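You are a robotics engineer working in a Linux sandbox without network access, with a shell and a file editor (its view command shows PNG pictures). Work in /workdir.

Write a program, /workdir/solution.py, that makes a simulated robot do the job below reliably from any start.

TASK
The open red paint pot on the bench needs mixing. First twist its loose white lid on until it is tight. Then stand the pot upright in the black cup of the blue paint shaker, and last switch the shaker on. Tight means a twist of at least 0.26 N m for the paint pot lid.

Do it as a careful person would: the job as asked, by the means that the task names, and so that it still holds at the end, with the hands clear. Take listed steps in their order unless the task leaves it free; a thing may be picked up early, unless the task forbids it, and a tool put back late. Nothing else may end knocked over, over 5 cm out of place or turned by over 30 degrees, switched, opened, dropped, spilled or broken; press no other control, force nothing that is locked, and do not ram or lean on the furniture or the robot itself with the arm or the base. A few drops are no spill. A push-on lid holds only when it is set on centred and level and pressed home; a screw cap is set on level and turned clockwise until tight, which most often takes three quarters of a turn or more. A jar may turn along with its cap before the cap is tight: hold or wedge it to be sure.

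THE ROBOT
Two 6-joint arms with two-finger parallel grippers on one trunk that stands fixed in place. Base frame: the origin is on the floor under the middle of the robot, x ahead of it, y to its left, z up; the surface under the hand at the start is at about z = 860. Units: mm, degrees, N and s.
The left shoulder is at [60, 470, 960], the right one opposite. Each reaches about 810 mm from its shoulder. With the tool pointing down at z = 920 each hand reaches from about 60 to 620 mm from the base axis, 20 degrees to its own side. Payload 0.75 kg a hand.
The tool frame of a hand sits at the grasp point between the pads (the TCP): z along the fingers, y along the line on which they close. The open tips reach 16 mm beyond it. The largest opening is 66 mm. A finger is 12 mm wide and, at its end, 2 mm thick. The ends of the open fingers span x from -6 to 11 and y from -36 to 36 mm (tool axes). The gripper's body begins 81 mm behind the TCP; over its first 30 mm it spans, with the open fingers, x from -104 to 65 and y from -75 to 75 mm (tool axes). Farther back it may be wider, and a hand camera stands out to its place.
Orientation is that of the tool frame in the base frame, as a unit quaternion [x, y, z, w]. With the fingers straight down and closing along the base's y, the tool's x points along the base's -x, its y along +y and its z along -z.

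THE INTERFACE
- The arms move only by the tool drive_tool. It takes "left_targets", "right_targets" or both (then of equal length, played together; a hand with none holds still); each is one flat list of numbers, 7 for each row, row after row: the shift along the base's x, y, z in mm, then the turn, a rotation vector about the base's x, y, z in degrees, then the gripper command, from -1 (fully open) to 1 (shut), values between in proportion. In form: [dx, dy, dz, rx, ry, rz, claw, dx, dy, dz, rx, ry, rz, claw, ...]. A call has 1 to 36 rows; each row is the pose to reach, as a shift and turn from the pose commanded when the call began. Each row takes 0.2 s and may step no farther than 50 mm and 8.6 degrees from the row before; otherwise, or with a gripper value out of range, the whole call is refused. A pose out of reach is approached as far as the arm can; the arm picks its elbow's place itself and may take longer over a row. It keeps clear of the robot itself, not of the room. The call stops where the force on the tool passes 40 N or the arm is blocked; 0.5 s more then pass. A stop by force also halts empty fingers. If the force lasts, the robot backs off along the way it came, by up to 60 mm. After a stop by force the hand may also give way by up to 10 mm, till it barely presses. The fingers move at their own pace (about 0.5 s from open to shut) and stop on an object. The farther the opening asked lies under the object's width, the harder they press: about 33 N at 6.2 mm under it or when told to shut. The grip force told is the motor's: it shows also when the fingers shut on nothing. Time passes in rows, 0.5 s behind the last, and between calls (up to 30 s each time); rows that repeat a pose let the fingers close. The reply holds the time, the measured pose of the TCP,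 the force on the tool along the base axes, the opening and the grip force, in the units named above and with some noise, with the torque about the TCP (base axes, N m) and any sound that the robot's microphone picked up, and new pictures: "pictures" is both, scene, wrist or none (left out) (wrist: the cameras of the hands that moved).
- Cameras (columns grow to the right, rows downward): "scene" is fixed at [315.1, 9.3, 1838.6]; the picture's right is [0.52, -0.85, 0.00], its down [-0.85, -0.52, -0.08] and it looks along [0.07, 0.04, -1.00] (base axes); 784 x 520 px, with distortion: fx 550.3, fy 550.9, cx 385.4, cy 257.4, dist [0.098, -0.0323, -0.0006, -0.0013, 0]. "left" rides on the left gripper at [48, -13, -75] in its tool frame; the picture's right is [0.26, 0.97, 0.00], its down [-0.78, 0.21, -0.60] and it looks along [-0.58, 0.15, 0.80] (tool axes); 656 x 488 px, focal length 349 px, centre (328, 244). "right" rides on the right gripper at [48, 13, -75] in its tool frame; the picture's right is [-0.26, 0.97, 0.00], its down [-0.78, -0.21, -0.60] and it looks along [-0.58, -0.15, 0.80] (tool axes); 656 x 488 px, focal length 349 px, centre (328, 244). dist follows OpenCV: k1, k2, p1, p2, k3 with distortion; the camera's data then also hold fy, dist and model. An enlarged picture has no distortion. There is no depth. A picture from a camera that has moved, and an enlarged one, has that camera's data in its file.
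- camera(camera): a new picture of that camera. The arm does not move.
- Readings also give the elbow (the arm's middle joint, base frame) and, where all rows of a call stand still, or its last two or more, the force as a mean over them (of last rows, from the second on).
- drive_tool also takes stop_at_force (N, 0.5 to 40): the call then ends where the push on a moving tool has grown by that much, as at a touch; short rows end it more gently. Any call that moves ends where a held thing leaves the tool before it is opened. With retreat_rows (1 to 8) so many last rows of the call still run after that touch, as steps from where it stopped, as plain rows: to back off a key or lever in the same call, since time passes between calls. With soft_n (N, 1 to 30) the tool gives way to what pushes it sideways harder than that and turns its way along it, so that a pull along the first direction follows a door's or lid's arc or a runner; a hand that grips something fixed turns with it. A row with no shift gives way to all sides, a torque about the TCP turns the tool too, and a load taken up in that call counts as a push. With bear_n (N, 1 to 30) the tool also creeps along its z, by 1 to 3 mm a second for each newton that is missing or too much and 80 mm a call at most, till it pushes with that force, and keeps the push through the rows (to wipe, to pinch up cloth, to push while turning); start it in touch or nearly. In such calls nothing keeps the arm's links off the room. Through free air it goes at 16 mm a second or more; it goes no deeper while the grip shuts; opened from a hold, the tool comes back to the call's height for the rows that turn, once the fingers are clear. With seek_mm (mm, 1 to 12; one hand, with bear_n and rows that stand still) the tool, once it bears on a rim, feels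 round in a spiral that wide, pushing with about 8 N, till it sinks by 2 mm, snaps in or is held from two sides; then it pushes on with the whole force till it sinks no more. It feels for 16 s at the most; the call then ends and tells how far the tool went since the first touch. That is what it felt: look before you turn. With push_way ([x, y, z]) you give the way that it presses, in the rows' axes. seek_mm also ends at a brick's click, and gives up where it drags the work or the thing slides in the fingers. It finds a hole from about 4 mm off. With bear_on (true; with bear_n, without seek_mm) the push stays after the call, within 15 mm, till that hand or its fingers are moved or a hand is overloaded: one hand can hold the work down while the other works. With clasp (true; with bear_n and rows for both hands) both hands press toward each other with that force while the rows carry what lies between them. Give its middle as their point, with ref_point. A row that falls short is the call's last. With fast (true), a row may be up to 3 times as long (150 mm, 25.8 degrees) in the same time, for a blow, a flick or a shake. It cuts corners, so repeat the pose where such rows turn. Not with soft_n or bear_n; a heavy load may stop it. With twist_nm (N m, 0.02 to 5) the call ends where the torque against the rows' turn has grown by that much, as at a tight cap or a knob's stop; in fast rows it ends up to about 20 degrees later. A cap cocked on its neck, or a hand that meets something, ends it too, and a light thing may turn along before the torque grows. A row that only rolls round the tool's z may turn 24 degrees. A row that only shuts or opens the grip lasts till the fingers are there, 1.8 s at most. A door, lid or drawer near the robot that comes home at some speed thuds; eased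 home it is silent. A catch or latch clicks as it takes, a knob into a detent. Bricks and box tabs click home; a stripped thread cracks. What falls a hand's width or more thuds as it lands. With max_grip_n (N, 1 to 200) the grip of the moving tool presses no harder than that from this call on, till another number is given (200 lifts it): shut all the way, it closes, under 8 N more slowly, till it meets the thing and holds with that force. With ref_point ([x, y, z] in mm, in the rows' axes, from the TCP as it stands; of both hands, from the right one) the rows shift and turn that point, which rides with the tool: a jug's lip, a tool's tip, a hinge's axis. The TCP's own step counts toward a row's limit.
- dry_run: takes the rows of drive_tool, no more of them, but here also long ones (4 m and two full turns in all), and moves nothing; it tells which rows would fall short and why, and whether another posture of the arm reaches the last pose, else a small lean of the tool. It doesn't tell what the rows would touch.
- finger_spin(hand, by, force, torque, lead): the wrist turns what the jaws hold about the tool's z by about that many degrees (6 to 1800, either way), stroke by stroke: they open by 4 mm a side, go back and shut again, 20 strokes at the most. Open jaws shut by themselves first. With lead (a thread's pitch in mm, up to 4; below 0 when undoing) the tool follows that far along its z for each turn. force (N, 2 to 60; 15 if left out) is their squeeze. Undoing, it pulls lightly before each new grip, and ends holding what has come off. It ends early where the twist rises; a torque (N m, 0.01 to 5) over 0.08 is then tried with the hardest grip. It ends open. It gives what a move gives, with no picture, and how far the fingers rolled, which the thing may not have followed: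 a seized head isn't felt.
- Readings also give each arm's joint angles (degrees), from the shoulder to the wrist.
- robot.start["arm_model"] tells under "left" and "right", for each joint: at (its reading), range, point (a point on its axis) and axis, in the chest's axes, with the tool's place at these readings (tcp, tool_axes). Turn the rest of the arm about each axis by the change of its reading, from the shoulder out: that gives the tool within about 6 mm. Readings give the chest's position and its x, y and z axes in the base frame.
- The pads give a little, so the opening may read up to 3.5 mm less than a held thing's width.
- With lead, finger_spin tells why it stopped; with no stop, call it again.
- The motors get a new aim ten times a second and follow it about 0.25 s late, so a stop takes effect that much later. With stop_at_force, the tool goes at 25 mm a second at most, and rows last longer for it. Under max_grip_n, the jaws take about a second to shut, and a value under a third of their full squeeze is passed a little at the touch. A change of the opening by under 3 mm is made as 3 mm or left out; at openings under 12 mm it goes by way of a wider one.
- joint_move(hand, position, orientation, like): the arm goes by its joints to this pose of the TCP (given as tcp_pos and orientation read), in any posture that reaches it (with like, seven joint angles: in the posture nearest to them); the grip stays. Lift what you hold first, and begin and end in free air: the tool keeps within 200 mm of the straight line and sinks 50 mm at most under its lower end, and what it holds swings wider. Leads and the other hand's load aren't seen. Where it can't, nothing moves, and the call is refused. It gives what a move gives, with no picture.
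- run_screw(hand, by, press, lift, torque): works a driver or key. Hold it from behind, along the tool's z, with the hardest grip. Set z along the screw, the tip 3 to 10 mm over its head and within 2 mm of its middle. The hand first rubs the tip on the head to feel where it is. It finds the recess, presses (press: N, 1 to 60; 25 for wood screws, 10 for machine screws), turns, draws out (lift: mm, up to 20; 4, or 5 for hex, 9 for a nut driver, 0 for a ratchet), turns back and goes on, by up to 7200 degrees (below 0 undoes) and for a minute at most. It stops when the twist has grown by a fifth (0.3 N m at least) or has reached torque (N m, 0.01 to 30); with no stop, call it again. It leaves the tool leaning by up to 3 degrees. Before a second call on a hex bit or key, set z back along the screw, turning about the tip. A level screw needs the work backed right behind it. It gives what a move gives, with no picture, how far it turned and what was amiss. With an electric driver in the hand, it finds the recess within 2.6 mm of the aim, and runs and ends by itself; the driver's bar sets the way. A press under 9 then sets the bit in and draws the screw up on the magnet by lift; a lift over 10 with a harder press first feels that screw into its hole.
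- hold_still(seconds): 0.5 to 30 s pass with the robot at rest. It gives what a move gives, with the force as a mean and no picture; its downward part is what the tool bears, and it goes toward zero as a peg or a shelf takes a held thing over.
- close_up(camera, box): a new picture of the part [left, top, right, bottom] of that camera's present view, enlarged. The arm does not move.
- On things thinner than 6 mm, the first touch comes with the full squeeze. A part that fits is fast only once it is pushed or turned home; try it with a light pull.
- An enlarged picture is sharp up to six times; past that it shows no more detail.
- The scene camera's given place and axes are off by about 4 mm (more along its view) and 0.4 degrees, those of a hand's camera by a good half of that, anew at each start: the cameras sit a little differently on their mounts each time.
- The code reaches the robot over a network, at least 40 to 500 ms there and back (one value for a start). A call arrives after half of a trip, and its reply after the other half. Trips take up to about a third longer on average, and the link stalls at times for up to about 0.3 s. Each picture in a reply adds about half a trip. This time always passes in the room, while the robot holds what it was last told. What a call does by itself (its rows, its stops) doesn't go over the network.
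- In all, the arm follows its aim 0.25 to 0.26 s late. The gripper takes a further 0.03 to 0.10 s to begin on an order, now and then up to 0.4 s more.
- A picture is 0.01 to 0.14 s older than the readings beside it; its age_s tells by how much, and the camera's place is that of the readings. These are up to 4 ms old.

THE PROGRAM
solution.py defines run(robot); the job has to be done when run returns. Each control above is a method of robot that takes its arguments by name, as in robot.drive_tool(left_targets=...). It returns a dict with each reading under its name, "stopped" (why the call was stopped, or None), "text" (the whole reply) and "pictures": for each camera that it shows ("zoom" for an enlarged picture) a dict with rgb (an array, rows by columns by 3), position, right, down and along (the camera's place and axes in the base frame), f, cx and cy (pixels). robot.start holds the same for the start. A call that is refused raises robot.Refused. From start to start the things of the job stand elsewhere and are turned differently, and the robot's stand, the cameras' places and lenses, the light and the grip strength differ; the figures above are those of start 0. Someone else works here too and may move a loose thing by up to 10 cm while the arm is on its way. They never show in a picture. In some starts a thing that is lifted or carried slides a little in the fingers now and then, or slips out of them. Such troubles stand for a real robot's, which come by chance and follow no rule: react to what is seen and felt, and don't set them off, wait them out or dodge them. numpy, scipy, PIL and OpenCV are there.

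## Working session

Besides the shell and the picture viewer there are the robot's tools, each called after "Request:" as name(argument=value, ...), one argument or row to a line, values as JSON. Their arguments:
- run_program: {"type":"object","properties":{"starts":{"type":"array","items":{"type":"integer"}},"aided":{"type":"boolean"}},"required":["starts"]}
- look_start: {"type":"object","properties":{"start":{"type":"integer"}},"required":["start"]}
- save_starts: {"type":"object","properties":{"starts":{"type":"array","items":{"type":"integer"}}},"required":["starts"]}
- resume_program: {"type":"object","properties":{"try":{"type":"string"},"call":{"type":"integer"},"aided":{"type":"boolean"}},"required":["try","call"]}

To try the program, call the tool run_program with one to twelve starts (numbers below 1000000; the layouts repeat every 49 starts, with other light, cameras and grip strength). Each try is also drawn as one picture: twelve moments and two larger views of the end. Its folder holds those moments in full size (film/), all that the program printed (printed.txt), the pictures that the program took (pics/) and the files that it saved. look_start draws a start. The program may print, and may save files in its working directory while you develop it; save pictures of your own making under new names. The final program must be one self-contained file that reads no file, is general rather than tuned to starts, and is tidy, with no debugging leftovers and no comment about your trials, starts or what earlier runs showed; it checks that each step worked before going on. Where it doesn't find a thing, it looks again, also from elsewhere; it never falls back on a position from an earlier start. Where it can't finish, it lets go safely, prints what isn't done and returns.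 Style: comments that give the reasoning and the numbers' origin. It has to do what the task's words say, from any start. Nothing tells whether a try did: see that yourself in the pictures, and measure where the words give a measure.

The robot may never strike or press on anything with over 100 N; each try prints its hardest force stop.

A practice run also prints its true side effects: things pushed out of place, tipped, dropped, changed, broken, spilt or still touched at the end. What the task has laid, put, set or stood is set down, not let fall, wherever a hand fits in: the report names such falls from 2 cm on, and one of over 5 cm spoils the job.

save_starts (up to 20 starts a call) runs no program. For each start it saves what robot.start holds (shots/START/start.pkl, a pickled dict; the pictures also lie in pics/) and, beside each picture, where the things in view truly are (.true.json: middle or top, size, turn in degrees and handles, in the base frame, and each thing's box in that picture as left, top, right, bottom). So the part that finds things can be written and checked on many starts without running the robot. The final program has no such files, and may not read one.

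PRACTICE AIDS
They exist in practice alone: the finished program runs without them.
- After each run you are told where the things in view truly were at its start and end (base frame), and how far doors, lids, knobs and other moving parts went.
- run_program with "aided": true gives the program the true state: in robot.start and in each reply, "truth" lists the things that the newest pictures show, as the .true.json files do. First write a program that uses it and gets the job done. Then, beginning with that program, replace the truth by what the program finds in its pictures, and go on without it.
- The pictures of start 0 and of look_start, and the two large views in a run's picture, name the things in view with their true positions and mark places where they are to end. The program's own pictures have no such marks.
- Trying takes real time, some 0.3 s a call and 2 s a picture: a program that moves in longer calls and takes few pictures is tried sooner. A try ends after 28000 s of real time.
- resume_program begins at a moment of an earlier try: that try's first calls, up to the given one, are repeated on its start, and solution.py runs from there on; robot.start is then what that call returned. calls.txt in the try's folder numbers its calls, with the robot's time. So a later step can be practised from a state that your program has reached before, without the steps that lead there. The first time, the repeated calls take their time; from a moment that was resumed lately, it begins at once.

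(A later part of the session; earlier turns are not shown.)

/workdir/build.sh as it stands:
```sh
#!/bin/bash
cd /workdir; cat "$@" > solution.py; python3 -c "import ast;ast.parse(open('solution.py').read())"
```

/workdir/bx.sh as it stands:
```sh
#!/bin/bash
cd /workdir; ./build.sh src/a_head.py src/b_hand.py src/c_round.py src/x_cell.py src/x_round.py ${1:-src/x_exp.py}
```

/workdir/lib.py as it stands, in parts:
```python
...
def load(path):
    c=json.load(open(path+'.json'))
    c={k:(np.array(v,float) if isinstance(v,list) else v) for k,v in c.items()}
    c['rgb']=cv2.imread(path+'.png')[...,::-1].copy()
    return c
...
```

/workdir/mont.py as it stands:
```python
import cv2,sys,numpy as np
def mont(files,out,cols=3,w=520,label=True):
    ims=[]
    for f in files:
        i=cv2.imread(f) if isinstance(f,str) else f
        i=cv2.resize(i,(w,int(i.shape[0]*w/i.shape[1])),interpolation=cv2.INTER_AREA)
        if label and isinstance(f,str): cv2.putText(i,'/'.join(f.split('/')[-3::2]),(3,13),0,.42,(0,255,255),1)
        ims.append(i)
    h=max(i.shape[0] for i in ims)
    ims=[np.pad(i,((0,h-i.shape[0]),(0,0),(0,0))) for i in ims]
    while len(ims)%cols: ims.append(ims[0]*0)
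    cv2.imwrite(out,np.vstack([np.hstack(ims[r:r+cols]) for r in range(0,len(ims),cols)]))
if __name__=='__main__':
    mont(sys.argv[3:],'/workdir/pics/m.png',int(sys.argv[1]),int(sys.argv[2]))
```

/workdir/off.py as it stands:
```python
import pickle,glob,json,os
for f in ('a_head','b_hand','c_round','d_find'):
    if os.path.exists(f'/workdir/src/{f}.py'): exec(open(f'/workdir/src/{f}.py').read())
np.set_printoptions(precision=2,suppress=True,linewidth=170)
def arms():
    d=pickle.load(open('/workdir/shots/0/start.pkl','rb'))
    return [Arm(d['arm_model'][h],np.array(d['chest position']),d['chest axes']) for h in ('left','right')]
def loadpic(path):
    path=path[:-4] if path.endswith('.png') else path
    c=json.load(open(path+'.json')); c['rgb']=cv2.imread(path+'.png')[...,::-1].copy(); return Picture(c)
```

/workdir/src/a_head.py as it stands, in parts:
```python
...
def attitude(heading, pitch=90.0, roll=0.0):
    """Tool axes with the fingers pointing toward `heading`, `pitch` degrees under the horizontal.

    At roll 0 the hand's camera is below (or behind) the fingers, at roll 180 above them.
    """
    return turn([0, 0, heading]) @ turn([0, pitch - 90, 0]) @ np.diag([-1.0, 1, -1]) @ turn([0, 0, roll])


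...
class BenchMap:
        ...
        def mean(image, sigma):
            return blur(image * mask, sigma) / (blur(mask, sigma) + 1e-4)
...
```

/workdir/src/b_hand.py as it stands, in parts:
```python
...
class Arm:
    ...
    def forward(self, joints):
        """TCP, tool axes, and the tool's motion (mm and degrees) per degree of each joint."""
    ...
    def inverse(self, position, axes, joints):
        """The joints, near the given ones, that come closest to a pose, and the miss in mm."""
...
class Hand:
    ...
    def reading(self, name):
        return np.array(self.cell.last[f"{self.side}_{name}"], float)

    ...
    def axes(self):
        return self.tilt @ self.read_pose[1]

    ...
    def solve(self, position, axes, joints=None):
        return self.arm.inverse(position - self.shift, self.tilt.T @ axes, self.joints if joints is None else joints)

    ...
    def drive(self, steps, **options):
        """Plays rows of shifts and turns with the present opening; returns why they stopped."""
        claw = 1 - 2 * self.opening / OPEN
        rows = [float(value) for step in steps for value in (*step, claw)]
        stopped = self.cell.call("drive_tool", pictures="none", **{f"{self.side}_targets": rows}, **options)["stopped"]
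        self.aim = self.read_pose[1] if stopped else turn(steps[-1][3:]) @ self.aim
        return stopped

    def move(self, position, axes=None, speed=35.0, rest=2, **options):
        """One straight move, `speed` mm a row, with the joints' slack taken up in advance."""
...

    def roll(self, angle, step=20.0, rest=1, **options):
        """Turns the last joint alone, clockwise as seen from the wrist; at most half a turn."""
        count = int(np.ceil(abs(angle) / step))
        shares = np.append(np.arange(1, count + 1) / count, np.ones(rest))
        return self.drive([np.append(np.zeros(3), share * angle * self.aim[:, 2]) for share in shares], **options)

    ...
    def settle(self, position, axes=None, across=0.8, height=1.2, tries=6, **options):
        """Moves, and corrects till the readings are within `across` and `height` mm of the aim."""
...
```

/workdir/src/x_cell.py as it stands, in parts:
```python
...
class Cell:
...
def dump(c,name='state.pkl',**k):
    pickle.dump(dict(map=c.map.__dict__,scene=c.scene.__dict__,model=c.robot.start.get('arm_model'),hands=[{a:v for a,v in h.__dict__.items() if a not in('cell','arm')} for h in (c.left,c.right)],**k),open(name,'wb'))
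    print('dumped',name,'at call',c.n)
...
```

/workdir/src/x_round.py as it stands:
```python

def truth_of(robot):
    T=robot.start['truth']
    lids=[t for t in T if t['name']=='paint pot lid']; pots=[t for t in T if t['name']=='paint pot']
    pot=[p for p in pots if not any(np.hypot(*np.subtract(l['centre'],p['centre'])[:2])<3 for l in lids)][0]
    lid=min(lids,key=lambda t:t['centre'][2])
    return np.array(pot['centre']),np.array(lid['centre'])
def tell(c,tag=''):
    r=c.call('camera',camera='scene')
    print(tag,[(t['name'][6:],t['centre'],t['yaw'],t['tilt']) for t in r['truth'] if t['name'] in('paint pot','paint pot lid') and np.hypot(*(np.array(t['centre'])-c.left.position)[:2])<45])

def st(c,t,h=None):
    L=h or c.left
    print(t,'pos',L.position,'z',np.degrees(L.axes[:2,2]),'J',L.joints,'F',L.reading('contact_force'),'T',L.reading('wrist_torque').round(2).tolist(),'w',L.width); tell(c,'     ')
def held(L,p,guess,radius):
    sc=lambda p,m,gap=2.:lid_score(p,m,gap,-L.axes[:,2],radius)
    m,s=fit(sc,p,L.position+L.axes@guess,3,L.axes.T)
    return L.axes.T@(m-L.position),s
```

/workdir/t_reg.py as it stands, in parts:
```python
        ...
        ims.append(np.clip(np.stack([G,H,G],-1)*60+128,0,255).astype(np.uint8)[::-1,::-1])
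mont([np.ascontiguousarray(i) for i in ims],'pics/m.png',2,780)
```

Request:
resume_program(
  try="014_start0",
  call=37,
  aided=true,
)

```text
start 0: the program ran to its end; ended at 155 s after 113 calls; force stops 0; side effects: paint/cap is still touched; picture: runs/016_start0/film.png
truly, at the start (base frame, mm): paint pot middle [321.0, 74.0, 882.0], turned -69.0 degrees; paint shaker cup seat top [608.0, 30.0, 930.0], turned -90.0 degrees; paint shaker mode switch middle [530.0, 2.0, 887.0], turned to -0.0 degrees (shut 0.0, open 40.0); paint pot lid middle [332.0, -10.0, 903.0], turned -60.0 degrees; unpainted cat figure middle [350.0, -120.0, 892.0], turned -80.0 degrees; paint pot middle [332.0, -10.0, 882.0], turned -60.0 degrees; unpainted owl figure middle [380.0, 300.0, 894.0], turned -90.0 degrees; paint pot lid middle [397.0, 80.0, 903.0], turned -85.0 degrees; paint pot middle [397.0, 80.0, 882.0], turned -85.0 degrees; paint pot lid middle [450.0, 200.0, 866.0], turned 180.0 degrees; ultrasonic cleaner start key middle [546.0, 195.0, 902.0], slid to -0.0 (shut 0.0, open 3.0); plinth middle [370.0, 450.0, 871.0], turned -90.0 degrees; paint shaker cup middle [608.0, 30.0, 933.0], slid to -0.0 (shut 0.0, open 4.0); paint shaker middle [600.0, 30.0, 890.0], turned -90.0 degrees; cleaner tank middle [665.0, 250.0, 955.0], turned -180.0 degrees; ultrasonic cleaner middle [650.0, 250.0, 895.0], turned -90.0 degrees
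truly, at the end (base frame, mm): paint pot middle [306.0, 81.0, 882.0], turned 180.0 degrees; paint shaker cup seat top [608.0, 30.0, 930.0], turned -90.0 degrees; paint shaker mode switch middle [530.0, 2.0, 887.0], turned to -0.0 degrees (shut 0.0, open 40.0); paint pot lid middle [306.0, 81.0, 914.0], turned -140.0 degrees; paint pot lid middle [397.0, 80.0, 903.0], turned -85.0 degrees; paint pot lid middle [332.0, -10.0, 903.0], turned -60.0 degrees; paint pot middle [397.0, 80.0, 882.0], turned -85.0 degrees; paint pot middle [332.0, -10.0, 882.0], turned -60.0 degrees; unpainted cat figure middle [350.0, -120.0, 892.0], turned -80.0 degrees; unpainted owl figure middle [380.0, 300.0, 894.0], turned -90.0 degrees; ultrasonic cleaner start key middle [546.0, 195.0, 902.0], slid to -0.0 (shut 0.0, open 3.0); paint shaker middle [600.0, 30.0, 890.0], turned -90.0 degrees; paint shaker cup middle [608.0, 30.0, 933.0], slid to -0.0 (shut 0.0, open 4.0); sponge middle [350.0, -580.0, 876.0]; spray booth fan switch middle [435.0, -495.0, 896.0], turned to -0.0 degrees (shut 0.0, open 40.0); figure bench second top drawer middle [484.0, -117.0, 692.0], slid to 0.0 (shut 0.0, open 400.0)
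truly, parts that move: paint shaker mode switch turns from 0 (shut) to 40 (open) degrees: -0 at the start, -0 to -0 on the way, -0 at the end; ultrasonic cleaner start key slides from 0 (shut) to 3 (open) mm: -0 at the start, -0 to -0 on the way, -0 at the end; paint shaker cup slides from 0 (shut) to 4 (open) mm: -0 at the start, -0 to -0 on the way, -0 at the end; spray booth fan switch turns from 0 (shut) to 40 (open) degrees: -0 at the start, -0 to -0 on the way, -0 at the end; figure bench second top drawer slides from 0 (shut) to 400 (open) mm: 0 at the start, 0 to 0 on the way, 0 at the end
, ([323.0, 79.0, 914.0], 4, -137.0)]
offset (-2, 0) held [ 1.1  0.2 14.4] 0.9638392925262451
  low z 926.9 [([320.0, 74.0, 882.0], 0, -13.0), ([321.0, 72.0, 914.0], 4, 163.0)]
  down z 923.5 [([320.0, 74.0, 882.0], 0, -14.0), ([320.0, 72.0, 910.0], 4, 163.0)]
    [0.4 0.3 3.2]
  down z 922.7 [([320.0, 74.0, 882.0], 0, -14.0), ([321.0, 70.0, 910.0], 5, 163.0)]
  back z 922.6 [([316.0, 72.0, 882.0], 0, 26.0), ([322.0, 71.0, 909.0], 6, -137.0)]
  up z 928.3 [([314.0, 73.0, 882.0], 0, 27.0), ([318.0, 72.0, 915.0], 6, -137.0)]
offset (2, 0) held [ 1.2  0.2 14.9] 0.9665442109107971
  low z 929.4 [([314.0, 73.0, 882.0], 0, 27.0), ([313.0, 74.0, 916.0], 7, 163.0)]
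  down z 923.3 [([315.0, 72.0, 883.0], 3, 27.0), ([314.0, 74.0, 910.0], 2, 163.0)]
    [ 0.6 -1.2  2.4]
  down z 919.0 [([314.0, 73.0, 882.0], 0, 26.0), ([313.0, 74.0, 907.0], 12, 162.0)]
  back z 919.0 [([314.0, 73.0, 882.0], 0, 27.0), ([313.0, 74.0, 907.0], 12, -138.0)]
  up z 930.6 [([313.0, 74.0, 882.0], 0, 27.0), ([311.0, 75.0, 918.0], 11, -138.0)]
offset (0, -3) held [-0.9  0.2 16.4] 0.9645633697509766
  low z 930.8 [([313.0, 74.0, 882.0], 0, 27.0), ([309.0, 74.0, 915.0], 10, 160.0)]
  down z 926.2 [([313.0, 74.0, 882.0], 0, 27.0), ([310.0, 73.0, 911.0], 5, 160.0)]
    [ 0.4 -0.6  3.7]
  down z 924.2 [([313.0, 74.0, 882.0], 0, 27.0), ([310.0, 72.0, 909.0], 3, 160.0)]
  back z 924.2 [([312.0, 76.0, 882.0], 1, 77.0), ([311.0, 72.0, 910.0], 2, -141.0)]
  up z 928.7 [([309.0, 79.0, 882.0], 0, 77.0), ([307.0, 77.0, 914.0], 3, -140.0)]
offset (3, 0) held [ 0.6  0.7 15.7] 0.9685813784599304
  low z 928.9 [([309.0, 79.0, 882.0], 0, 77.0), ([308.0, 81.0, 914.0], 2, 160.0)]
  down z 925.3 [([309.0, 79.0, 882.0], 1, 77.0), ([307.0, 82.0, 911.0], 3, 159.0)]
    [-0.9 -0.1  3.6]
  down z 924.9 [([309.0, 79.0, 882.0], 1, 77.0), ([307.0, 81.0, 910.0], 3, 160.0)]
  back z 923.7 [([312.0, 79.0, 882.0], 0, 131.0), ([308.0, 79.0, 909.0], 4, -140.0)]
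  up z 928.9 [([311.0, 82.0, 882.0], 0, 131.0), ([306.0, 84.0, 914.0], 4, -140.0)]
offset (-3, 0) held [-0.   0.7 15.6] 0.9653608202934265
  low z 930.3 [([311.0, 82.0, 882.0], 0, 131.0), ([311.0, 79.0, 916.0], 4, 160.0)]
  down z 924.6 [([311.0, 82.0, 882.0], 0, 131.0), ([310.0, 78.0, 911.0], 2, 159.0)]
    [0.3 1.2 3.1]
  down z 923.3 [([311.0, 82.0, 882.0], 0, 131.0), ([311.0, 78.0, 909.0], 4, 159.0)]
  back z 922.4 [([310.0, 81.0, 882.0], 0, -178.0), ([314.0, 79.0, 909.0], 8, -141.0)]
  up z 927.8 [([306.0, 81.0, 882.0], 0, 180.0), ([306.0, 81.0, 914.0], 11, -140.0)]
```

```bash
cd /workdir; head -8 $(ls -d runs/* | tail -1)/printed.txt | cut -c1-220;  python3 mont.py 3 640 $(ls runs/016_start0/pics/*left.png | sed -n '1,6p')
```

```text
offset (0, 2) held [ 0.4  0.4 15.2] 0.9613844752311707
  low z 929.4 [([321.0, 74.0, 882.0], 0, -69.0), ([322.0, 74.0, 915.0], 2, 165.0)]
  down z 924.8 [([321.0, 74.0, 882.0], 0, -69.0), ([324.0, 75.0, 910.0], 1, 165.0)]
    [-0.4 -1.3  3.5]
  down z 923.6 [([321.0, 73.0, 882.0], 1, -69.0), ([324.0, 74.0, 910.0], 2, 164.0)]
  back z 922.5 [([319.0, 68.0, 882.0], 1, -15.0), ([320.0, 71.0, 909.0], 4, -137.0)]
  up z 927.3 [([320.0, 74.0, 882.0], 0, -13.0), ([323.0, 79.0, 914.0], 4, -137.0)]
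offset (-2, 0) held [ 1.1  0.2 14.4] 0.9638392925262451
```

```bash
cd /workdir; cat > src/x_exp.py <<'EOF'
def run(robot):
    c=Cell(robot); rng=np.random.default_rng(1); log=[]
    for h,poses in ((c.left,[([330,80,1000],attitude(-70)),([480,200,1000],attitude(-50))]),):
      for P,A in poses:
        h.move(np.array(P,float),A)
        for i in range(36):
            q=h.arm.inverse(*h.read_pose,h.joints)[0]; J=h.arm.forward(q)[2]
            dq=rng.normal(size=7)*np.array([.2,.8,0,.5,.25,.25,.3])
            if i%6>=4: dq=last
            last=dq
            step=J@dq
            h.drive([step]*3)
            log.append((dq,h.joints,h.read_pose,h.reading('contact_force'),h.reading('wrist_torque')))
    pickle.dump(log,open('log.pkl','wb'))
EOF
./bx.sh
```

```text
(no output)
```

Request:
run_program(
  starts=[0,105,211],
  aided=true,
)

```text
start 0: the program ran to its end; ended at 89 s after 74 calls; force stops 0; side effects: none; picture: runs/017_start0/film.png
truly, at the start (base frame, mm): paint pot middle [321.0, 74.0, 882.0], turned -69.0 degrees; paint shaker cup seat top [608.0, 30.0, 930.0], turned -90.0 degrees; paint shaker mode switch middle [530.0, 2.0, 887.0], turned to -0.0 degrees (shut 0.0, open 40.0); paint pot lid middle [332.0, -10.0, 903.0], turned -60.0 degrees; unpainted cat figure middle [350.0, -120.0, 892.0], turned -80.0 degrees; paint pot middle [332.0, -10.0, 882.0], turned -60.0 degrees; unpainted owl figure middle [380.0, 300.0, 894.0], turned -90.0 degrees; paint pot lid middle [397.0, 80.0, 903.0], turned -85.0 degrees; paint pot middle [397.0, 80.0, 882.0], turned -85.0 degrees; paint pot lid middle [450.0, 200.0, 866.0], turned 180.0 degrees; ultrasonic cleaner start key middle [546.0, 195.0, 902.0], slid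 to -0.0 (shut 0.0, open 3.0); plinth middle [370.0, 450.0, 871.0], turned -90.0 degrees; paint shaker cup middle [608.0, 30.0, 933.0], slid to -0.0 (shut 0.0, open 4.0); paint shaker middle [600.0, 30.0, 890.0], turned -90.0 degrees; cleaner tank middle [665.0, 250.0, 955.0], turned -180.0 degrees; ultrasonic cleaner middle [650.0, 250.0, 895.0], turned -90.0 degrees
truly, at the end (base frame, mm): paint pot middle [368.0, 24.0, 882.0], turned -69.0 degrees; paint shaker cup seat top [608.0, 30.0, 930.0], turned -90.0 degrees; paint shaker mode switch middle [530.0, 2.0, 887.0], turned to -0.0 degrees (shut 0.0, open 40.0); ultrasonic cleaner start key middle [546.0, 195.0, 902.0], slid to -0.0 (shut 0.0, open 3.0); paint pot lid middle [450.0, 200.0, 866.0], turned 180.0 degrees; paint pot lid middle [397.0, 80.0, 903.0], turned -85.0 degrees; paint pot middle [397.0, 80.0, 882.0], turned -85.0 degrees; unpainted owl figure middle [380.0, 300.0, 894.0], turned -90.0 degrees; paint shaker cup middle [608.0, 30.0, 933.0], slid to -0.0 (shut 0.0, open 4.0); ultrasonic cleaner middle [650.0, 250.0, 895.0], turned -90.0 degrees; cleaner tank middle [665.0, 250.0, 955.0], turned -180.0 degrees; paint shaker middle [600.0, 30.0, 890.0], turned -90.0 degrees; paint pot lid middle [332.0, -10.0, 903.0], turned -60.0 degrees; unpainted cat figure middle [350.0, -120.0, 892.0], turned -80.0 degrees; paint pot middle [332.0, -10.0, 882.0], turned -60.0 degrees; plinth middle [370.0, 450.0, 871.0], turned -90.0 degrees
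truly, parts that move: paint shaker mode switch turns from 0 (shut) to 40 (open) degrees: -0 at the start, -0 to -0 on the way, -0 at the end; ultrasonic cleaner start key slides from 0 (shut) to 3 (open) mm: -0 at the start, -0 to -0 on the way, -0 at the end; paint shaker cup slides from 0 (shut) to 4 (open) mm: -0 at the start, -0 to -0 on the way, -0 at the end; figure bench second top drawer slides from 0 (shut) to 400 (open) mm: 0 at the start, 0 to 0 on the way, 0 at the end

start 105: the program ran to its end; ended at 96 s after 74 calls; force stops 0; side effects: none; picture: runs/017_start105/film.png
truly, at the start (base frame, mm): paint pot middle [381.0, 144.0, 882.0], turned -100.0 degrees; paint shaker cup seat top [608.0, 30.0, 930.0], turned -90.0 degrees; paint shaker mode switch middle [530.0, 2.0, 887.0], turned to -0.0 degrees (shut 0.0, open 40.0); unpainted owl figure middle [380.0, 300.0, 894.0], turned -90.0 degrees; paint pot lid middle [430.0, 148.0, 903.0], turned -85.0 degrees; paint pot lid middle [365.0, 58.0, 903.0], turned -60.0 degrees; paint pot middle [430.0, 148.0, 882.0], turned -85.0 degrees; paint pot middle [365.0, 58.0, 882.0], turned -60.0 degrees; spray booth fan switch middle [435.0, -495.0, 896.0], turned to -0.0 degrees (shut 0.0, open 40.0); paint pot lid middle [450.0, 200.0, 866.0], turned 180.0 degrees; sponge middle [350.0, -580.0, 876.0]; ultrasonic cleaner start key middle [546.0, 195.0, 902.0], slid to -0.0 (shut 0.0, open 3.0); plinth middle [370.0, 450.0, 871.0], turned -90.0 degrees; unpainted cat figure middle [350.0, -120.0, 892.0], turned -80.0 degrees; sanding block middle [540.0, -630.0, 874.0], turned -10.0 degrees; spray booth turntable middle [560.0, -311.0, 880.0], turned to 0.0 degrees (shut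 0.0, open 360.0)
truly, at the end (base frame, mm): paint pot middle [381.0, 144.0, 882.0], turned -100.0 degrees; paint shaker cup seat top [608.0, 30.0, 930.0], turned -90.0 degrees; paint shaker mode switch middle [530.0, 2.0, 887.0], turned to -0.0 degrees (shut 0.0, open 40.0); paint pot lid middle [430.0, 148.0, 903.0], turned -85.0 degrees; ultrasonic cleaner start key middle [546.0, 195.0, 902.0], slid to -0.0 (shut 0.0, open 3.0); paint pot middle [430.0, 148.0, 882.0], turned -85.0 degrees; paint pot lid middle [450.0, 200.0, 866.0], turned 180.0 degrees; paint pot lid middle [365.0, 58.0, 903.0], turned -60.0 degrees; unpainted owl figure middle [380.0, 300.0, 894.0], turned -90.0 degrees; paint pot middle [365.0, 58.0, 882.0], turned -60.0 degrees; paint shaker cup middle [608.0, 30.0, 933.0], slid to -0.0 (shut 0.0, open 4.0); ultrasonic cleaner middle [650.0, 250.0, 895.0], turned -90.0 degrees; cleaner tank middle [665.0, 250.0, 955.0], turned -180.0 degrees; paint shaker middle [600.0, 30.0, 890.0], turned -90.0 degrees; spray booth fan switch middle [435.0, -495.0, 896.0], turned to -0.0 degrees (shut 0.0, open 40.0); sponge middle [350.0, -580.0, 876.0]
truly, parts that move: paint shaker mode switch turns from 0 (shut) to 40 (open) degrees: -0 at the start, -0 to -0 on the way, -0 at the end; spray booth fan switch turns from 0 (shut) to 40 (open) degrees: -0 at the start, -0 to -0 on the way, -0 at the end; ultrasonic cleaner start key slides from 0 (shut) to 3 (open) mm: -0 at the start, -0 to -0 on the way, -0 at the end; spray booth turntable turns from 0 (shut) to 360 (open) degrees: 0 at the start, 0 to 0 on the way, 0 at the end; paint shaker cup slides from 0 (shut) to 4 (open) mm: -0 at the start, -0 to -0 on the way, -0 at the end; figure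 bench second top drawer slides from 0 (shut) to 400 (open) mm: 0 at the start, 0 to 0 on the way, 0 at the end

start 211: the program ran to its end; ended at 114 s after 74 calls; force stops 0; side effects: none; picture: runs/017_start211/film.png
truly, at the start (base frame, mm): paint pot middle [492.0, 209.0, 882.0], turned -177.0 degrees; paint shaker cup seat top [608.0, -20.0, 930.0], turned -90.0 degrees; paint shaker mode switch middle [530.0, -48.0, 887.0], turned to -0.0 degrees (shut 0.0, open 40.0); unpainted owl figure middle [380.0, 250.0, 894.0], turned -90.0 degrees; paint pot lid middle [415.0, -60.0, 903.0], turned -60.0 degrees; unpainted cat figure middle [350.0, -170.0, 892.0], turned -80.0 degrees; paint pot middle [415.0, -60.0, 882.0], turned -60.0 degrees; paint pot lid middle [450.0, 150.0, 866.0], turned 180.0 degrees; paint pot lid middle [480.0, 30.0, 903.0], turned -85.0 degrees; plinth middle [370.0, 400.0, 871.0], turned -90.0 degrees; paint pot middle [480.0, 30.0, 882.0], turned -85.0 degrees; ultrasonic cleaner start key middle [546.0, 145.0, 902.0], slid to -0.0 (shut 0.0, open 3.0); bench drill feed lever middle [551.0, 414.0, 1182.0], turned to -0.0 degrees (shut 0.0, open 60.0); plinth middle [370.0, 480.0, 871.0], turned -90.0 degrees; paint shaker cup middle [608.0, -20.0, 933.0], slid to -0.0 (shut 0.0, open 4.0); paint shaker middle [600.0, -20.0, 890.0], turned -90.0 degrees
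truly, at the end (base frame, mm): paint pot middle [492.0, 209.0, 882.0], turned -177.0 degrees; paint shaker cup seat top [608.0, -20.0, 930.0], turned -90.0 degrees; paint shaker mode switch middle [530.0, -48.0, 887.0], turned to -0.0 degrees (shut 0.0, open 40.0); ultrasonic cleaner start key middle [546.0, 145.0, 902.0], slid to -0.0 (shut 0.0, open 3.0); paint pot lid middle [450.0, 150.0, 866.0], turned 180.0 degrees; unpainted owl figure middle [380.0, 250.0, 894.0], turned -90.0 degrees; paint pot lid middle [480.0, 30.0, 903.0], turned -85.0 degrees; paint pot middle [480.0, 30.0, 882.0], turned -85.0 degrees; cleaner tank middle [665.0, 200.0, 955.0], turned -180.0 degrees; ultrasonic cleaner middle [650.0, 200.0, 895.0], turned -90.0 degrees; paint shaker cup middle [608.0, -20.0, 933.0], slid to -0.0 (shut 0.0, open 4.0); paint pot lid middle [415.0, -60.0, 903.0], turned -60.0 degrees; paint shaker middle [600.0, -20.0, 890.0], turned -90.0 degrees; unpainted cat figure middle [350.0, -170.0, 892.0], turned -80.0 degrees; paint pot middle [415.0, -60.0, 882.0], turned -60.0 degrees; plinth middle [370.0, 400.0, 871.0], turned -90.0 degrees
truly, parts that move: paint shaker mode switch turns from 0 (shut) to 40 (open) degrees: -0 at the start, -0 to -0 on the way, -0 at the end; ultrasonic cleaner start key slides from 0 (shut) to 3 (open) mm: -0 at the start, -0 to -0 on the way, -0 at the end; bench drill feed lever turns from 0 (shut) to 60 (open) degrees: -0 at the start, -0 to -0 on the way, -0 at the end; paint shaker cup slides from 0 (shut) to 4 (open) mm: -0 at the start, -0 to -0 on the way, -0 at the end
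```

```bash
cd /workdir; cat > t_fr.py <<'EOF'
exec(open('/workdir/off.py').read())
import matplotlib; matplotlib.use('Agg'); import matplotlib.pyplot as plt
A=arms()[0]
fig,ax=plt.subplots(3,6,figsize=(20,9))
for r,s in enumerate((0,105,211)):
    log=pickle.load(open(f'runs/017_start{s}/log.pkl','rb'))
    for part in (log[:36],log[36:]):
        cmd=np.cumsum([l[0] for l in part],0)
        q=np.array([A.inverse(*l[2],l[1])[0] for l in part])
        tau=[]
        for l,qq in zip(part,q):
            J=A.forward(qq)[2]
            tau.append(np.degrees(J[:3]).T@l[3]/1000+J[3:].T@l[4])
        tau=np.array(tau); lag=cmd-q; lag-=(lag.max(0)+lag.min(0))/2
        dq=np.diff(q,axis=0,prepend=q[:1])
        for k,j in enumerate((0,1,3,4,5,6)):
            ax[r,k].scatter(lag[:,j],tau[:,j],c=np.where(np.abs(dq[:,j])>.08,np.where(dq[:,j]>0,'r','b'),'k'),marker='o' if part[0] is log[0] else 'x'); ax[r,k].set_title(f'{s} J{j+1}'); ax[r,k].grid(True)
plt.tight_layout(); plt.savefig('pics/m.png',dpi=80)
EOF
python3 t_fr.py
```

```text
Traceback (most recent call last):
  File "/workdir/t_fr.py", line 2, in <module>
    import matplotlib; matplotlib.use('Agg'); import matplotlib.pyplot as plt
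    ^^^^^^^^^^^^^^^^^
ModuleNotFoundError: No module named 'matplotlib'
```

View /workdir/pics/m.png

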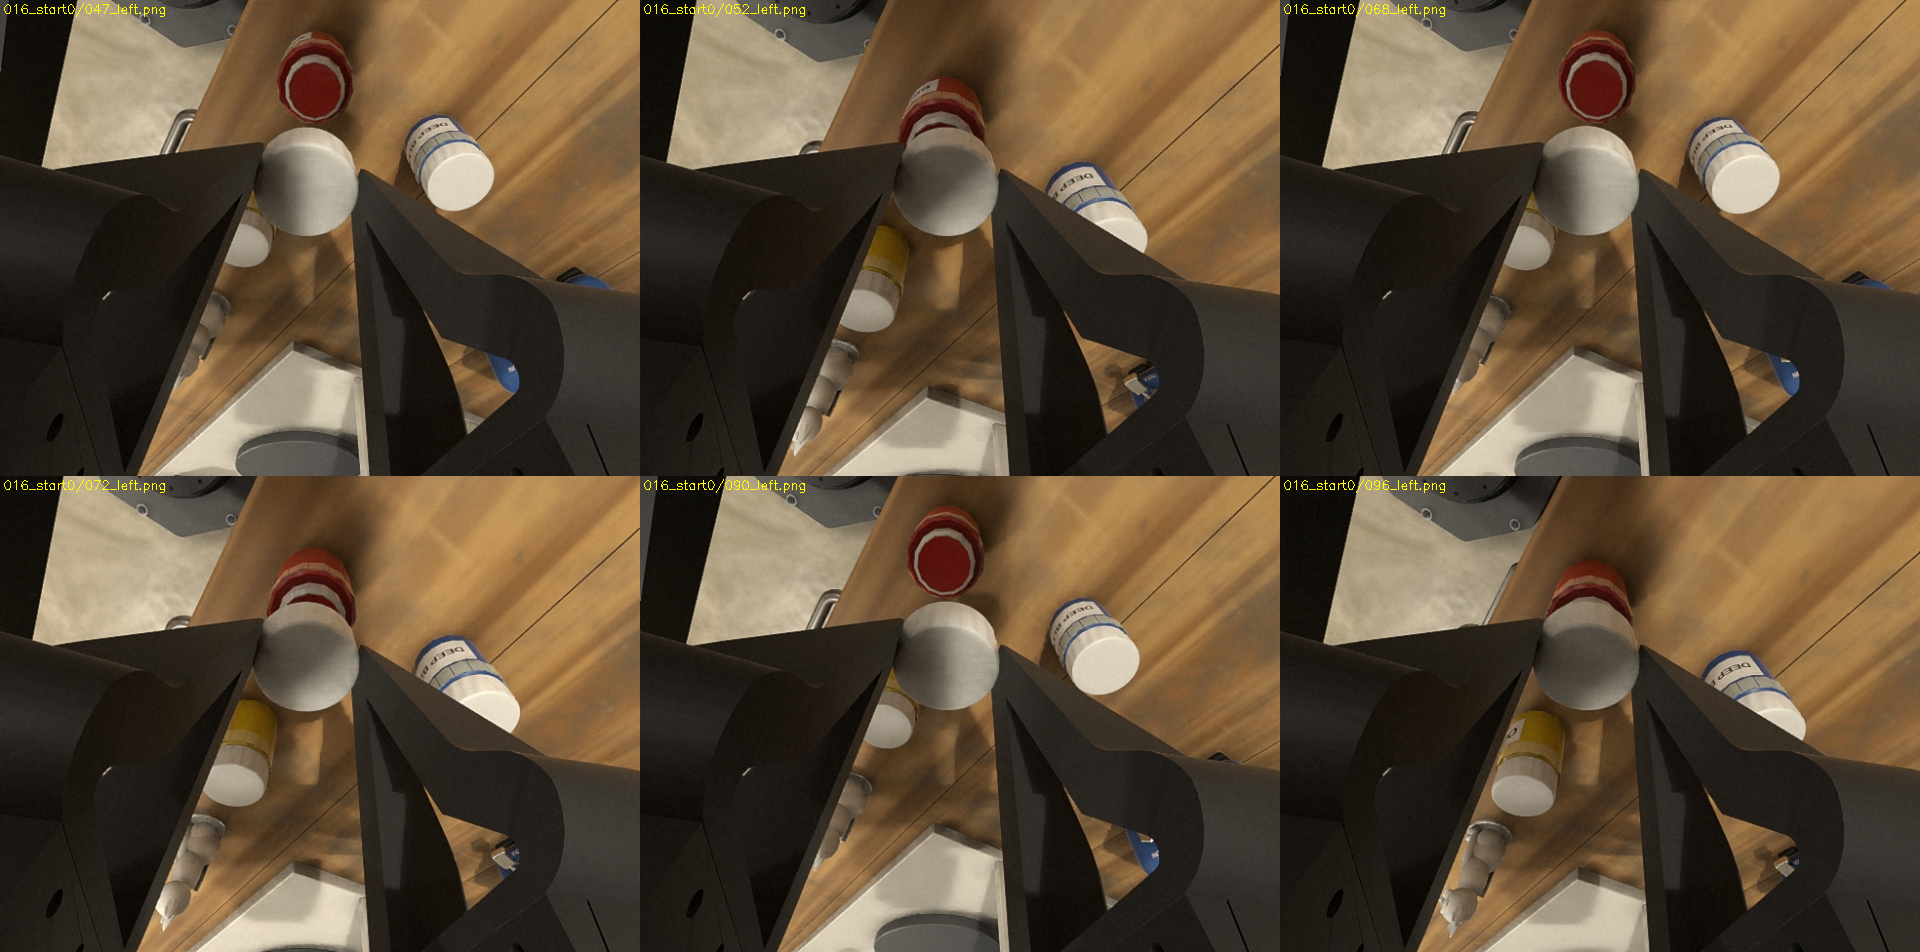

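```bash
cd /workdir; cat > t_fr.py <<'EOF'
exec(open('/workdir/off.py').read())
A=arms()[0]
for r,s in enumerate((0,105,211)):
    log=pickle.load(open(f'runs/017_start{s}/log.pkl','rb'))
    for part in (log[:36],log[36:]):
        cmd=np.cumsum([l[0] for l in part],0)
        q=np.array([A.inverse(*l[2],l[1])[0] for l in part])
        tau=[]
        for l,qq in zip(part,q):
            J=A.forward(qq)[2]
            tau.append(np.degrees(J[:3]).T@l[3]/1000+J[3:].T@l[4])
        tau=np.array(tau); lag=cmd-q
        dq=np.diff(np.array([l[1] for l in part]),axis=0,prepend=part[0][1][None])
        print(s)
        for j in (0,1,3,4,5,6):
            up=dq[:,j]>.15; dn=dq[:,j]<-.15
            dl=np.diff(lag[:,j]); dt=np.diff(tau[:,j]); k=(dl@dl)/(dl@dt)
            print('  J%d'%(j+1),'deg/Nm %.3f'%((dl@dt)/(dt@dt)),'res %.2f'%np.std(dl-dt*(dl@dt)/(dt@dt)),'tau up %.2f+-%.2f (%d)'%(tau[up,j].mean(),tau[up,j].std(),up.sum()),'dn %.2f+-%.2f (%d)'%(tau[dn,j].mean(),tau[dn,j].std(),dn.sum()),'range %.2f %.2f'%(tau[:,j].min(),tau[:,j].max()))
EOF
python3 t_fr.py 2>/dev/null
```

```text
0
  J1 deg/Nm -0.059 res 0.12 tau up -0.22+-0.05 (2) dn 0.39+-0.09 (2) range -0.39 0.77
  J2 deg/Nm -0.062 res 0.41 tau up 0.27+-1.67 (7) dn -0.88+-0.00 (1) range -2.91 3.09
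  J4 deg/Nm -0.020 res 0.25 tau up -2.59+-2.77 (13) dn 5.00+-0.22 (3) range -6.06 5.86
  J5 deg/Nm -0.218 res 0.15 tau up -0.03+-0.16 (2) dn 0.09+-0.13 (10) range -0.19 0.36
  J6 deg/Nm -0.057 res 0.22 tau up -0.87+-0.12 (2) dn -0.91+-2.25 (11) range -4.29 3.85
  J7 deg/Nm -1.085 res 0.22 tau up -0.04+-0.01 (2) dn 0.03+-0.02 (9) range -0.08 0.07
0
  J1 deg/Nm -0.013 res 0.11 tau up -0.23+-0.28 (7) dn 0.30+-0.12 (4) range -0.72 0.76
  J2 deg/Nm -0.101 res 0.52 tau up -0.34+-2.20 (6) dn 2.08+-1.82 (9) range -3.14 4.16
  J4 deg/Nm -0.025 res 0.33 tau up -2.93+-3.04 (13) dn 3.04+-1.73 (8) range -6.55 5.95
  J5 deg/Nm -0.140 res 0.17 tau up -0.04+-0.18 (13) dn -0.00+-0.11 (5) range -0.29 0.25
  J6 deg/Nm -0.020 res 0.23 tau up 0.46+-2.77 (7) dn -1.23+-1.94 (10) range -4.93 3.95
  J7 deg/Nm -0.723 res 0.22 tau up -0.01+-0.03 (5) dn 0.01+-0.02 (4) range -0.06 0.07
105
  J1 deg/Nm -0.052 res 0.12 tau up nan+-nan (0) dn 0.21+-0.00 (1) range -0.87 0.91
  J2 deg/Nm -0.008 res 0.39 tau up 0.17+-2.05 (9) dn -1.09+-0.25 (3) range -2.88 3.11
  J4 deg/Nm -0.032 res 0.25 tau up -3.39+-1.58 (13) dn 5.41+-1.04 (5) range -6.59 6.71
  J5 deg/Nm -0.322 res 0.15 tau up -0.17+-0.07 (3) dn 0.12+-0.14 (13) range -0.26 0.34
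  J6 deg/Nm -0.003 res 0.22 tau up nan+-nan (0) dn -1.39+-2.78 (11) range -4.59 4.58
  J7 deg/Nm -0.168 res 0.15 tau up -0.03+-0.02 (4) dn 0.04+-0.02 (13) range -0.05 0.08
105
  J1 deg/Nm -0.067 res 0.09 tau up -0.26+-0.33 (6) dn 0.46+-0.30 (4) range -0.83 0.92
  J2 deg/Nm -0.105 res 0.52 tau up -1.93+-1.35 (7) dn 1.46+-2.18 (7) range -3.37 3.96
  J4 deg/Nm -0.024 res 0.38 tau up -2.89+-3.28 (11) dn 2.65+-2.09 (7) range -6.97 5.85
  J5 deg/Nm -0.193 res 0.18 tau up -0.09+-0.15 (14) dn -0.02+-0.11 (4) range -0.27 0.29
  J6 deg/Nm -0.035 res 0.25 tau up 1.40+-1.73 (3) dn -1.82+-1.55 (9) range -5.45 3.33
  J7 deg/Nm -1.030 res 0.17 tau up -0.02+-0.03 (7) dn 0.02+-0.01 (6) range -0.05 0.07
211
  J1 deg/Nm -0.107 res 0.12 tau up nan+-nan (0) dn 0.51+-0.04 (2) range -0.65 0.55
  J2 deg/Nm -0.066 res 0.39 tau up 0.58+-1.79 (8) dn 0.08+-0.86 (2) range -3.03 2.69
  J4 deg/Nm -0.025 res 0.25 tau up -2.77+-1.79 (9) dn 5.81+-1.41 (4) range -5.91 6.80
  J5 deg/Nm -0.188 res 0.17 tau up -0.08+-0.26 (4) dn 0.11+-0.11 (12) range -0.40 0.30
  J6 deg/Nm -0.035 res 0.23 tau up 4.21+-0.00 (1) dn -0.67+-2.09 (9) range -4.26 4.65
  J7 deg/Nm -1.457 res 0.16 tau up 0.00+-0.03 (3) dn 0.02+-0.02 (12) range -0.06 0.09
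211
  J1 deg/Nm -0.152 res 0.11 tau up -0.38+-0.32 (4) dn 0.16+-0.17 (4) range -0.72 0.51
  J2 deg/Nm -0.121 res 0.50 tau up -2.37+-1.18 (7) dn 3.15+-2.30 (6) range -3.25 4.44
  J4 deg/Nm -0.021 res 0.36 tau up -3.95+-1.72 (16) dn 3.16+-0.97 (7) range -6.93 5.50
  J5 deg/Nm 0.012 res 0.15 tau up -0.16+-0.17 (10) dn 0.15+-0.13 (6) range -0.46 0.33
  J6 deg/Nm -0.034 res 0.27 tau up -1.12+-2.05 (8) dn -2.51+-2.07 (12) range -5.14 3.42
  J7 deg/Nm -1.396 res 0.14 tau up 0.00+-0.02 (5) dn 0.02+-0.03 (11) range -0.04 0.07
```

```bash
cd /workdir; cat > t_fr.py <<'EOF'
exec(open('/workdir/off.py').read())
A=arms()[0]
print(A.points,A.axes,A.tcp)
log=pickle.load(open(f'runs/017_start0/log.pkl','rb'))
part=log[:36]
cmd=np.cumsum([l[0] for l in part],0)
q=np.array([A.inverse(*l[2],l[1])[0] for l in part]); lag=cmd-q; lag-=lag.mean(0)
for l,g,qq in zip(part[:22],lag,q): print(g[[0,1,3,4,5,6]],l[3],l[4],(l[1]-part[0][1])[[0,1,3,4,5,6]])
for s in (0,105,211):
  log=pickle.load(open(f'runs/017_start{s}/log.pkl','rb'))
  for part in (log[:36],log[36:]):
    cmd=np.cumsum([l[0] for l in part],0)
    q=np.array([A.inverse(*l[2],l[1])[0] for l in part]); lag=cmd-q
    W=np.array([np.r_[l[3],l[4]] for l in part])
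    X=np.diff(W,axis=0); Y=np.diff(lag,axis=0)
    B=np.linalg.lstsq(X,Y,rcond=None)[0]
    print(s,'sd',Y.std(0),'res',(Y-X@B).std(0))
EOF
python3 t_fr.py 2>/dev/null
```

```text
[[  60.   470.2  911.9]
 [  60.   470.2  959.9]
 [  60.   470.2  959.9]
 [ 103.7  419.4 1258.3]
 [ 231.6  270.5 1296.7]
 [ 295.6  196.1 1315.9]
 [ 294.9  196.7 1211.2]] [[ 0.    0.   -1.  ]
 [ 0.76  0.65  0.  ]
 [ 0.    0.    0.  ]
 [ 0.76  0.65  0.  ]
 [-0.64  0.74 -0.19]
 [ 0.76  0.65 -0.  ]
 [ 0.01 -0.01  1.  ]] [ 294.3  197.3 1116.2]
[-0.07  0.58 -0.14  0.13 -0.17 -0.17] [-10.1  15.3  -5.3] [-0.04 -0.15  0.04] [0. 0. 0. 0. 0. 0.]
[ 0.08  0.78 -0.14  0.2  -0.1  -0.18] [-3.6  5.2  2.2] [ 0.46  0.19 -0.02] [ 0.   0.1  0.   0.  -0.2  0. ]
[-0.    1.08 -0.4  -0.03  0.38 -0.16] [-1.4  1.2  5.1] [0.43 0.19 0.06] [ 0.   0.4  0.   0.  -0.6  0. ]
[-0.1   0.81 -0.57 -0.11  0.19 -0.35] [-9.5 14.1 -3.2] [0.11 0.16 0.05] [ 0.   1.6 -1.1 -0.4 -0.6  0. ]
[-0.02  0.7  -0.3  -0.06  0.1   0.05] [-10.1  15.4  -4.3] [-0.32 -0.13 -0.01] [-0.1  2.7 -2.6 -0.9 -0.6 -0.5]
[-0.    0.65 -0.26  0.02 -0.09 -0.03] [-11.1  15.5  -4.2] [-0.06  0.08  0.  ] [-0.2  3.8 -4.  -1.5 -0.5 -0.5]
[-0.03 -0.13 -0.12  0.06 -0.18  0.13] [-5.9  9.4 -4.4] [0.43 0.2  0.  ] [-0.2  3.8 -4.  -1.5 -0.5 -0.5]
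[ 0.15  0.13  0.25 -0.06  0.04  0.07] [-2.2  3.4 -0.4] [-0.02 -0.08  0.04] [-0.2  3.8 -4.1 -1.5 -0.6 -0.7]
[ 0.13  0.14  0.03 -0.05  0.14 -0.27] [-3.6  6.  -2.1] [-0.27 -0.22  0.03] [ 0.   3.8 -4.1 -1.5 -0.5 -0.7]
[-0.1   0.28  0.18  0.14 -0.28 -0.11] [-6.9  8.9 -1.3] [ 0.04 -0.03  0.01] [ 0.   3.8 -4.1 -1.5 -0.5 -0.8]
[-0.3   0.47  0.16  0.31  0.02  0.05] [ 4.3 -5.3  5.6] [ 0.42  0.21 -0.01] [ 0.   3.8 -4.  -1.5 -1.2 -0.8]
[-0.13  0.61  0.21  0.07 -0.13 -0.03] [-1.  -0.3  3.8] [0.41 0.21 0.01] [-0.4  3.9 -4.  -1.  -1.4 -0.8]
[0.05 0.67 0.03 0.13 0.17 0.23] [-5.8  9.1 -1.5] [-0.29 -0.2  -0.05] [-0.4  4.4 -3.8 -1.  -1.6 -0.8]
[0.02 0.45 0.37 0.03 0.06 0.23] [-3.7  5.9  1.1] [-0.38 -0.14  0.02] [-0.3  4.4 -3.5 -1.4 -1.6 -0.7]
[-0.13  0.51  0.21 -0.09  0.08  0.06] [ 3.1 -4.9  5.4] [ 0.12  0.1  -0.02] [-0.4  4.7 -3.  -1.4 -1.4 -0.1]
[-0.06 -0.23  0.4  -0.07 -0.24  0.19] [ 6.4 -9.5  5.7] [ 0.28  0.19 -0.02] [-0.4  4.7 -2.1 -1.4 -1.4 -0.1]
[-0.03 -0.88  0.29 -0.01 -0.24  0.24] [ 10.8 -15.1   3.1] [0.37 0.24 0.01] [-0.4  4.6 -1.3 -1.4 -1.5 -0.2]
[ 0.1  -1.49  0.26 -0.12 -0.17  0.33] [ 12.7 -19.    2.2] [0.3  0.18 0.  ] [-0.4  4.6 -0.4 -1.4 -1.7 -0.2]
[-0.17 -1.01 -0.04  0.05  0.03  0.07] [  9.7 -14.8   0.9] [0.14 0.21 0.03] [-0.4  4.6 -0.3 -1.7 -1.7 -0.2]
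[-0.07 -1.14 -0.15 -0.19 -0.02 -0.29] [ 0.3 -2.3 -6.1] [-0.35 -0.09  0.01] [-0.4  4.5 -0.3 -1.7 -1.7 -0.2]
[-0.03  0.09 -0.38  0.07  0.33 -0.11] [ 3.  -5.3  0.5] [-0.06 -0.14  0.03] [-0.8  4.5 -0.3 -1.7 -2.  -0.4]
[ 0.08  0.19  0.08  0.17 -0.18 -0.31] [ 4.5 -5.   3.5] [0.24 0.26 0.05] [-0.8  4.5 -0.1 -2.  -2.  -0.5]
0 sd [0.12 0.43 0.   0.26 0.16 0.25 0.23] res [0.11 0.22 0.   0.21 0.13 0.2  0.15]
0 sd [0.11 0.58 0.   0.34 0.17 0.23 0.22] res [0.09 0.25 0.   0.23 0.16 0.21 0.18]
105 sd [0.12 0.39 0.   0.27 0.16 0.22 0.15] res [0.11 0.19 0.   0.19 0.13 0.2  0.14]
105 sd [0.1  0.57 0.   0.39 0.18 0.26 0.17] res [0.08 0.21 0.   0.31 0.17 0.21 0.16]
211 sd [0.12 0.4  0.   0.25 0.18 0.24 0.16] res [0.1  0.17 0.   0.2  0.16 0.21 0.15]
211 sd [0.12 0.57 0.   0.36 0.15 0.28 0.15] res [0.09 0.22 0.   0.27 0.13 0.24 0.13]
```

```bash
cd /workdir; python3 - <<'EOF'
s=open('src/b_hand.py').read()
s=s.replace('''    def roll(self''','''    def nudge(self, position):
        """A fine step by elbow and wrist alone, as the shoulder's slack spans a centimetre."""
        jacobian = self.arm.forward(self.joints)[2]
        change = np.zeros(7)
        change[3:6] = np.linalg.solve(jacobian[:3, 3:6], position - self.position)
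        lag = np.where(np.abs(change) > 0.04, np.sign(change), self.lag)
        step = jacobian @ (change + self.SLACK * (lag - self.lag))
        self.lag = lag
        return self.drive([step / 2, step, step])

    def roll(self''')
open('src/b_hand.py','w').write(s)
EOF
cat > src/x_exp.py <<'EOF'
def run(robot):
    c=Cell(robot); L=c.left
    for P in ([310,60,1000],[480,200,1000],[320,380,1000],[540,150,1000]):
        P=np.array(P,float); D=attitude(-15-L.solve(P,attitude(0))[0][0])
        L.move(P+[8,5,40],D); n=c.n; L.settle(P+[0,0,10],D,across=1,height=2,speed=10); out=[L.position-P]; n=c.n-n
        for z in (7,5.5,4,2.5,1,-.5,-2):
            L.nudge(P+[0,0,z]); out.append(L.position-P-[0,0,z])
        print(n,*out,np.degrees(L.axes[:2,2]))
EOF
./bx.sh
```

```text
(no output)
```

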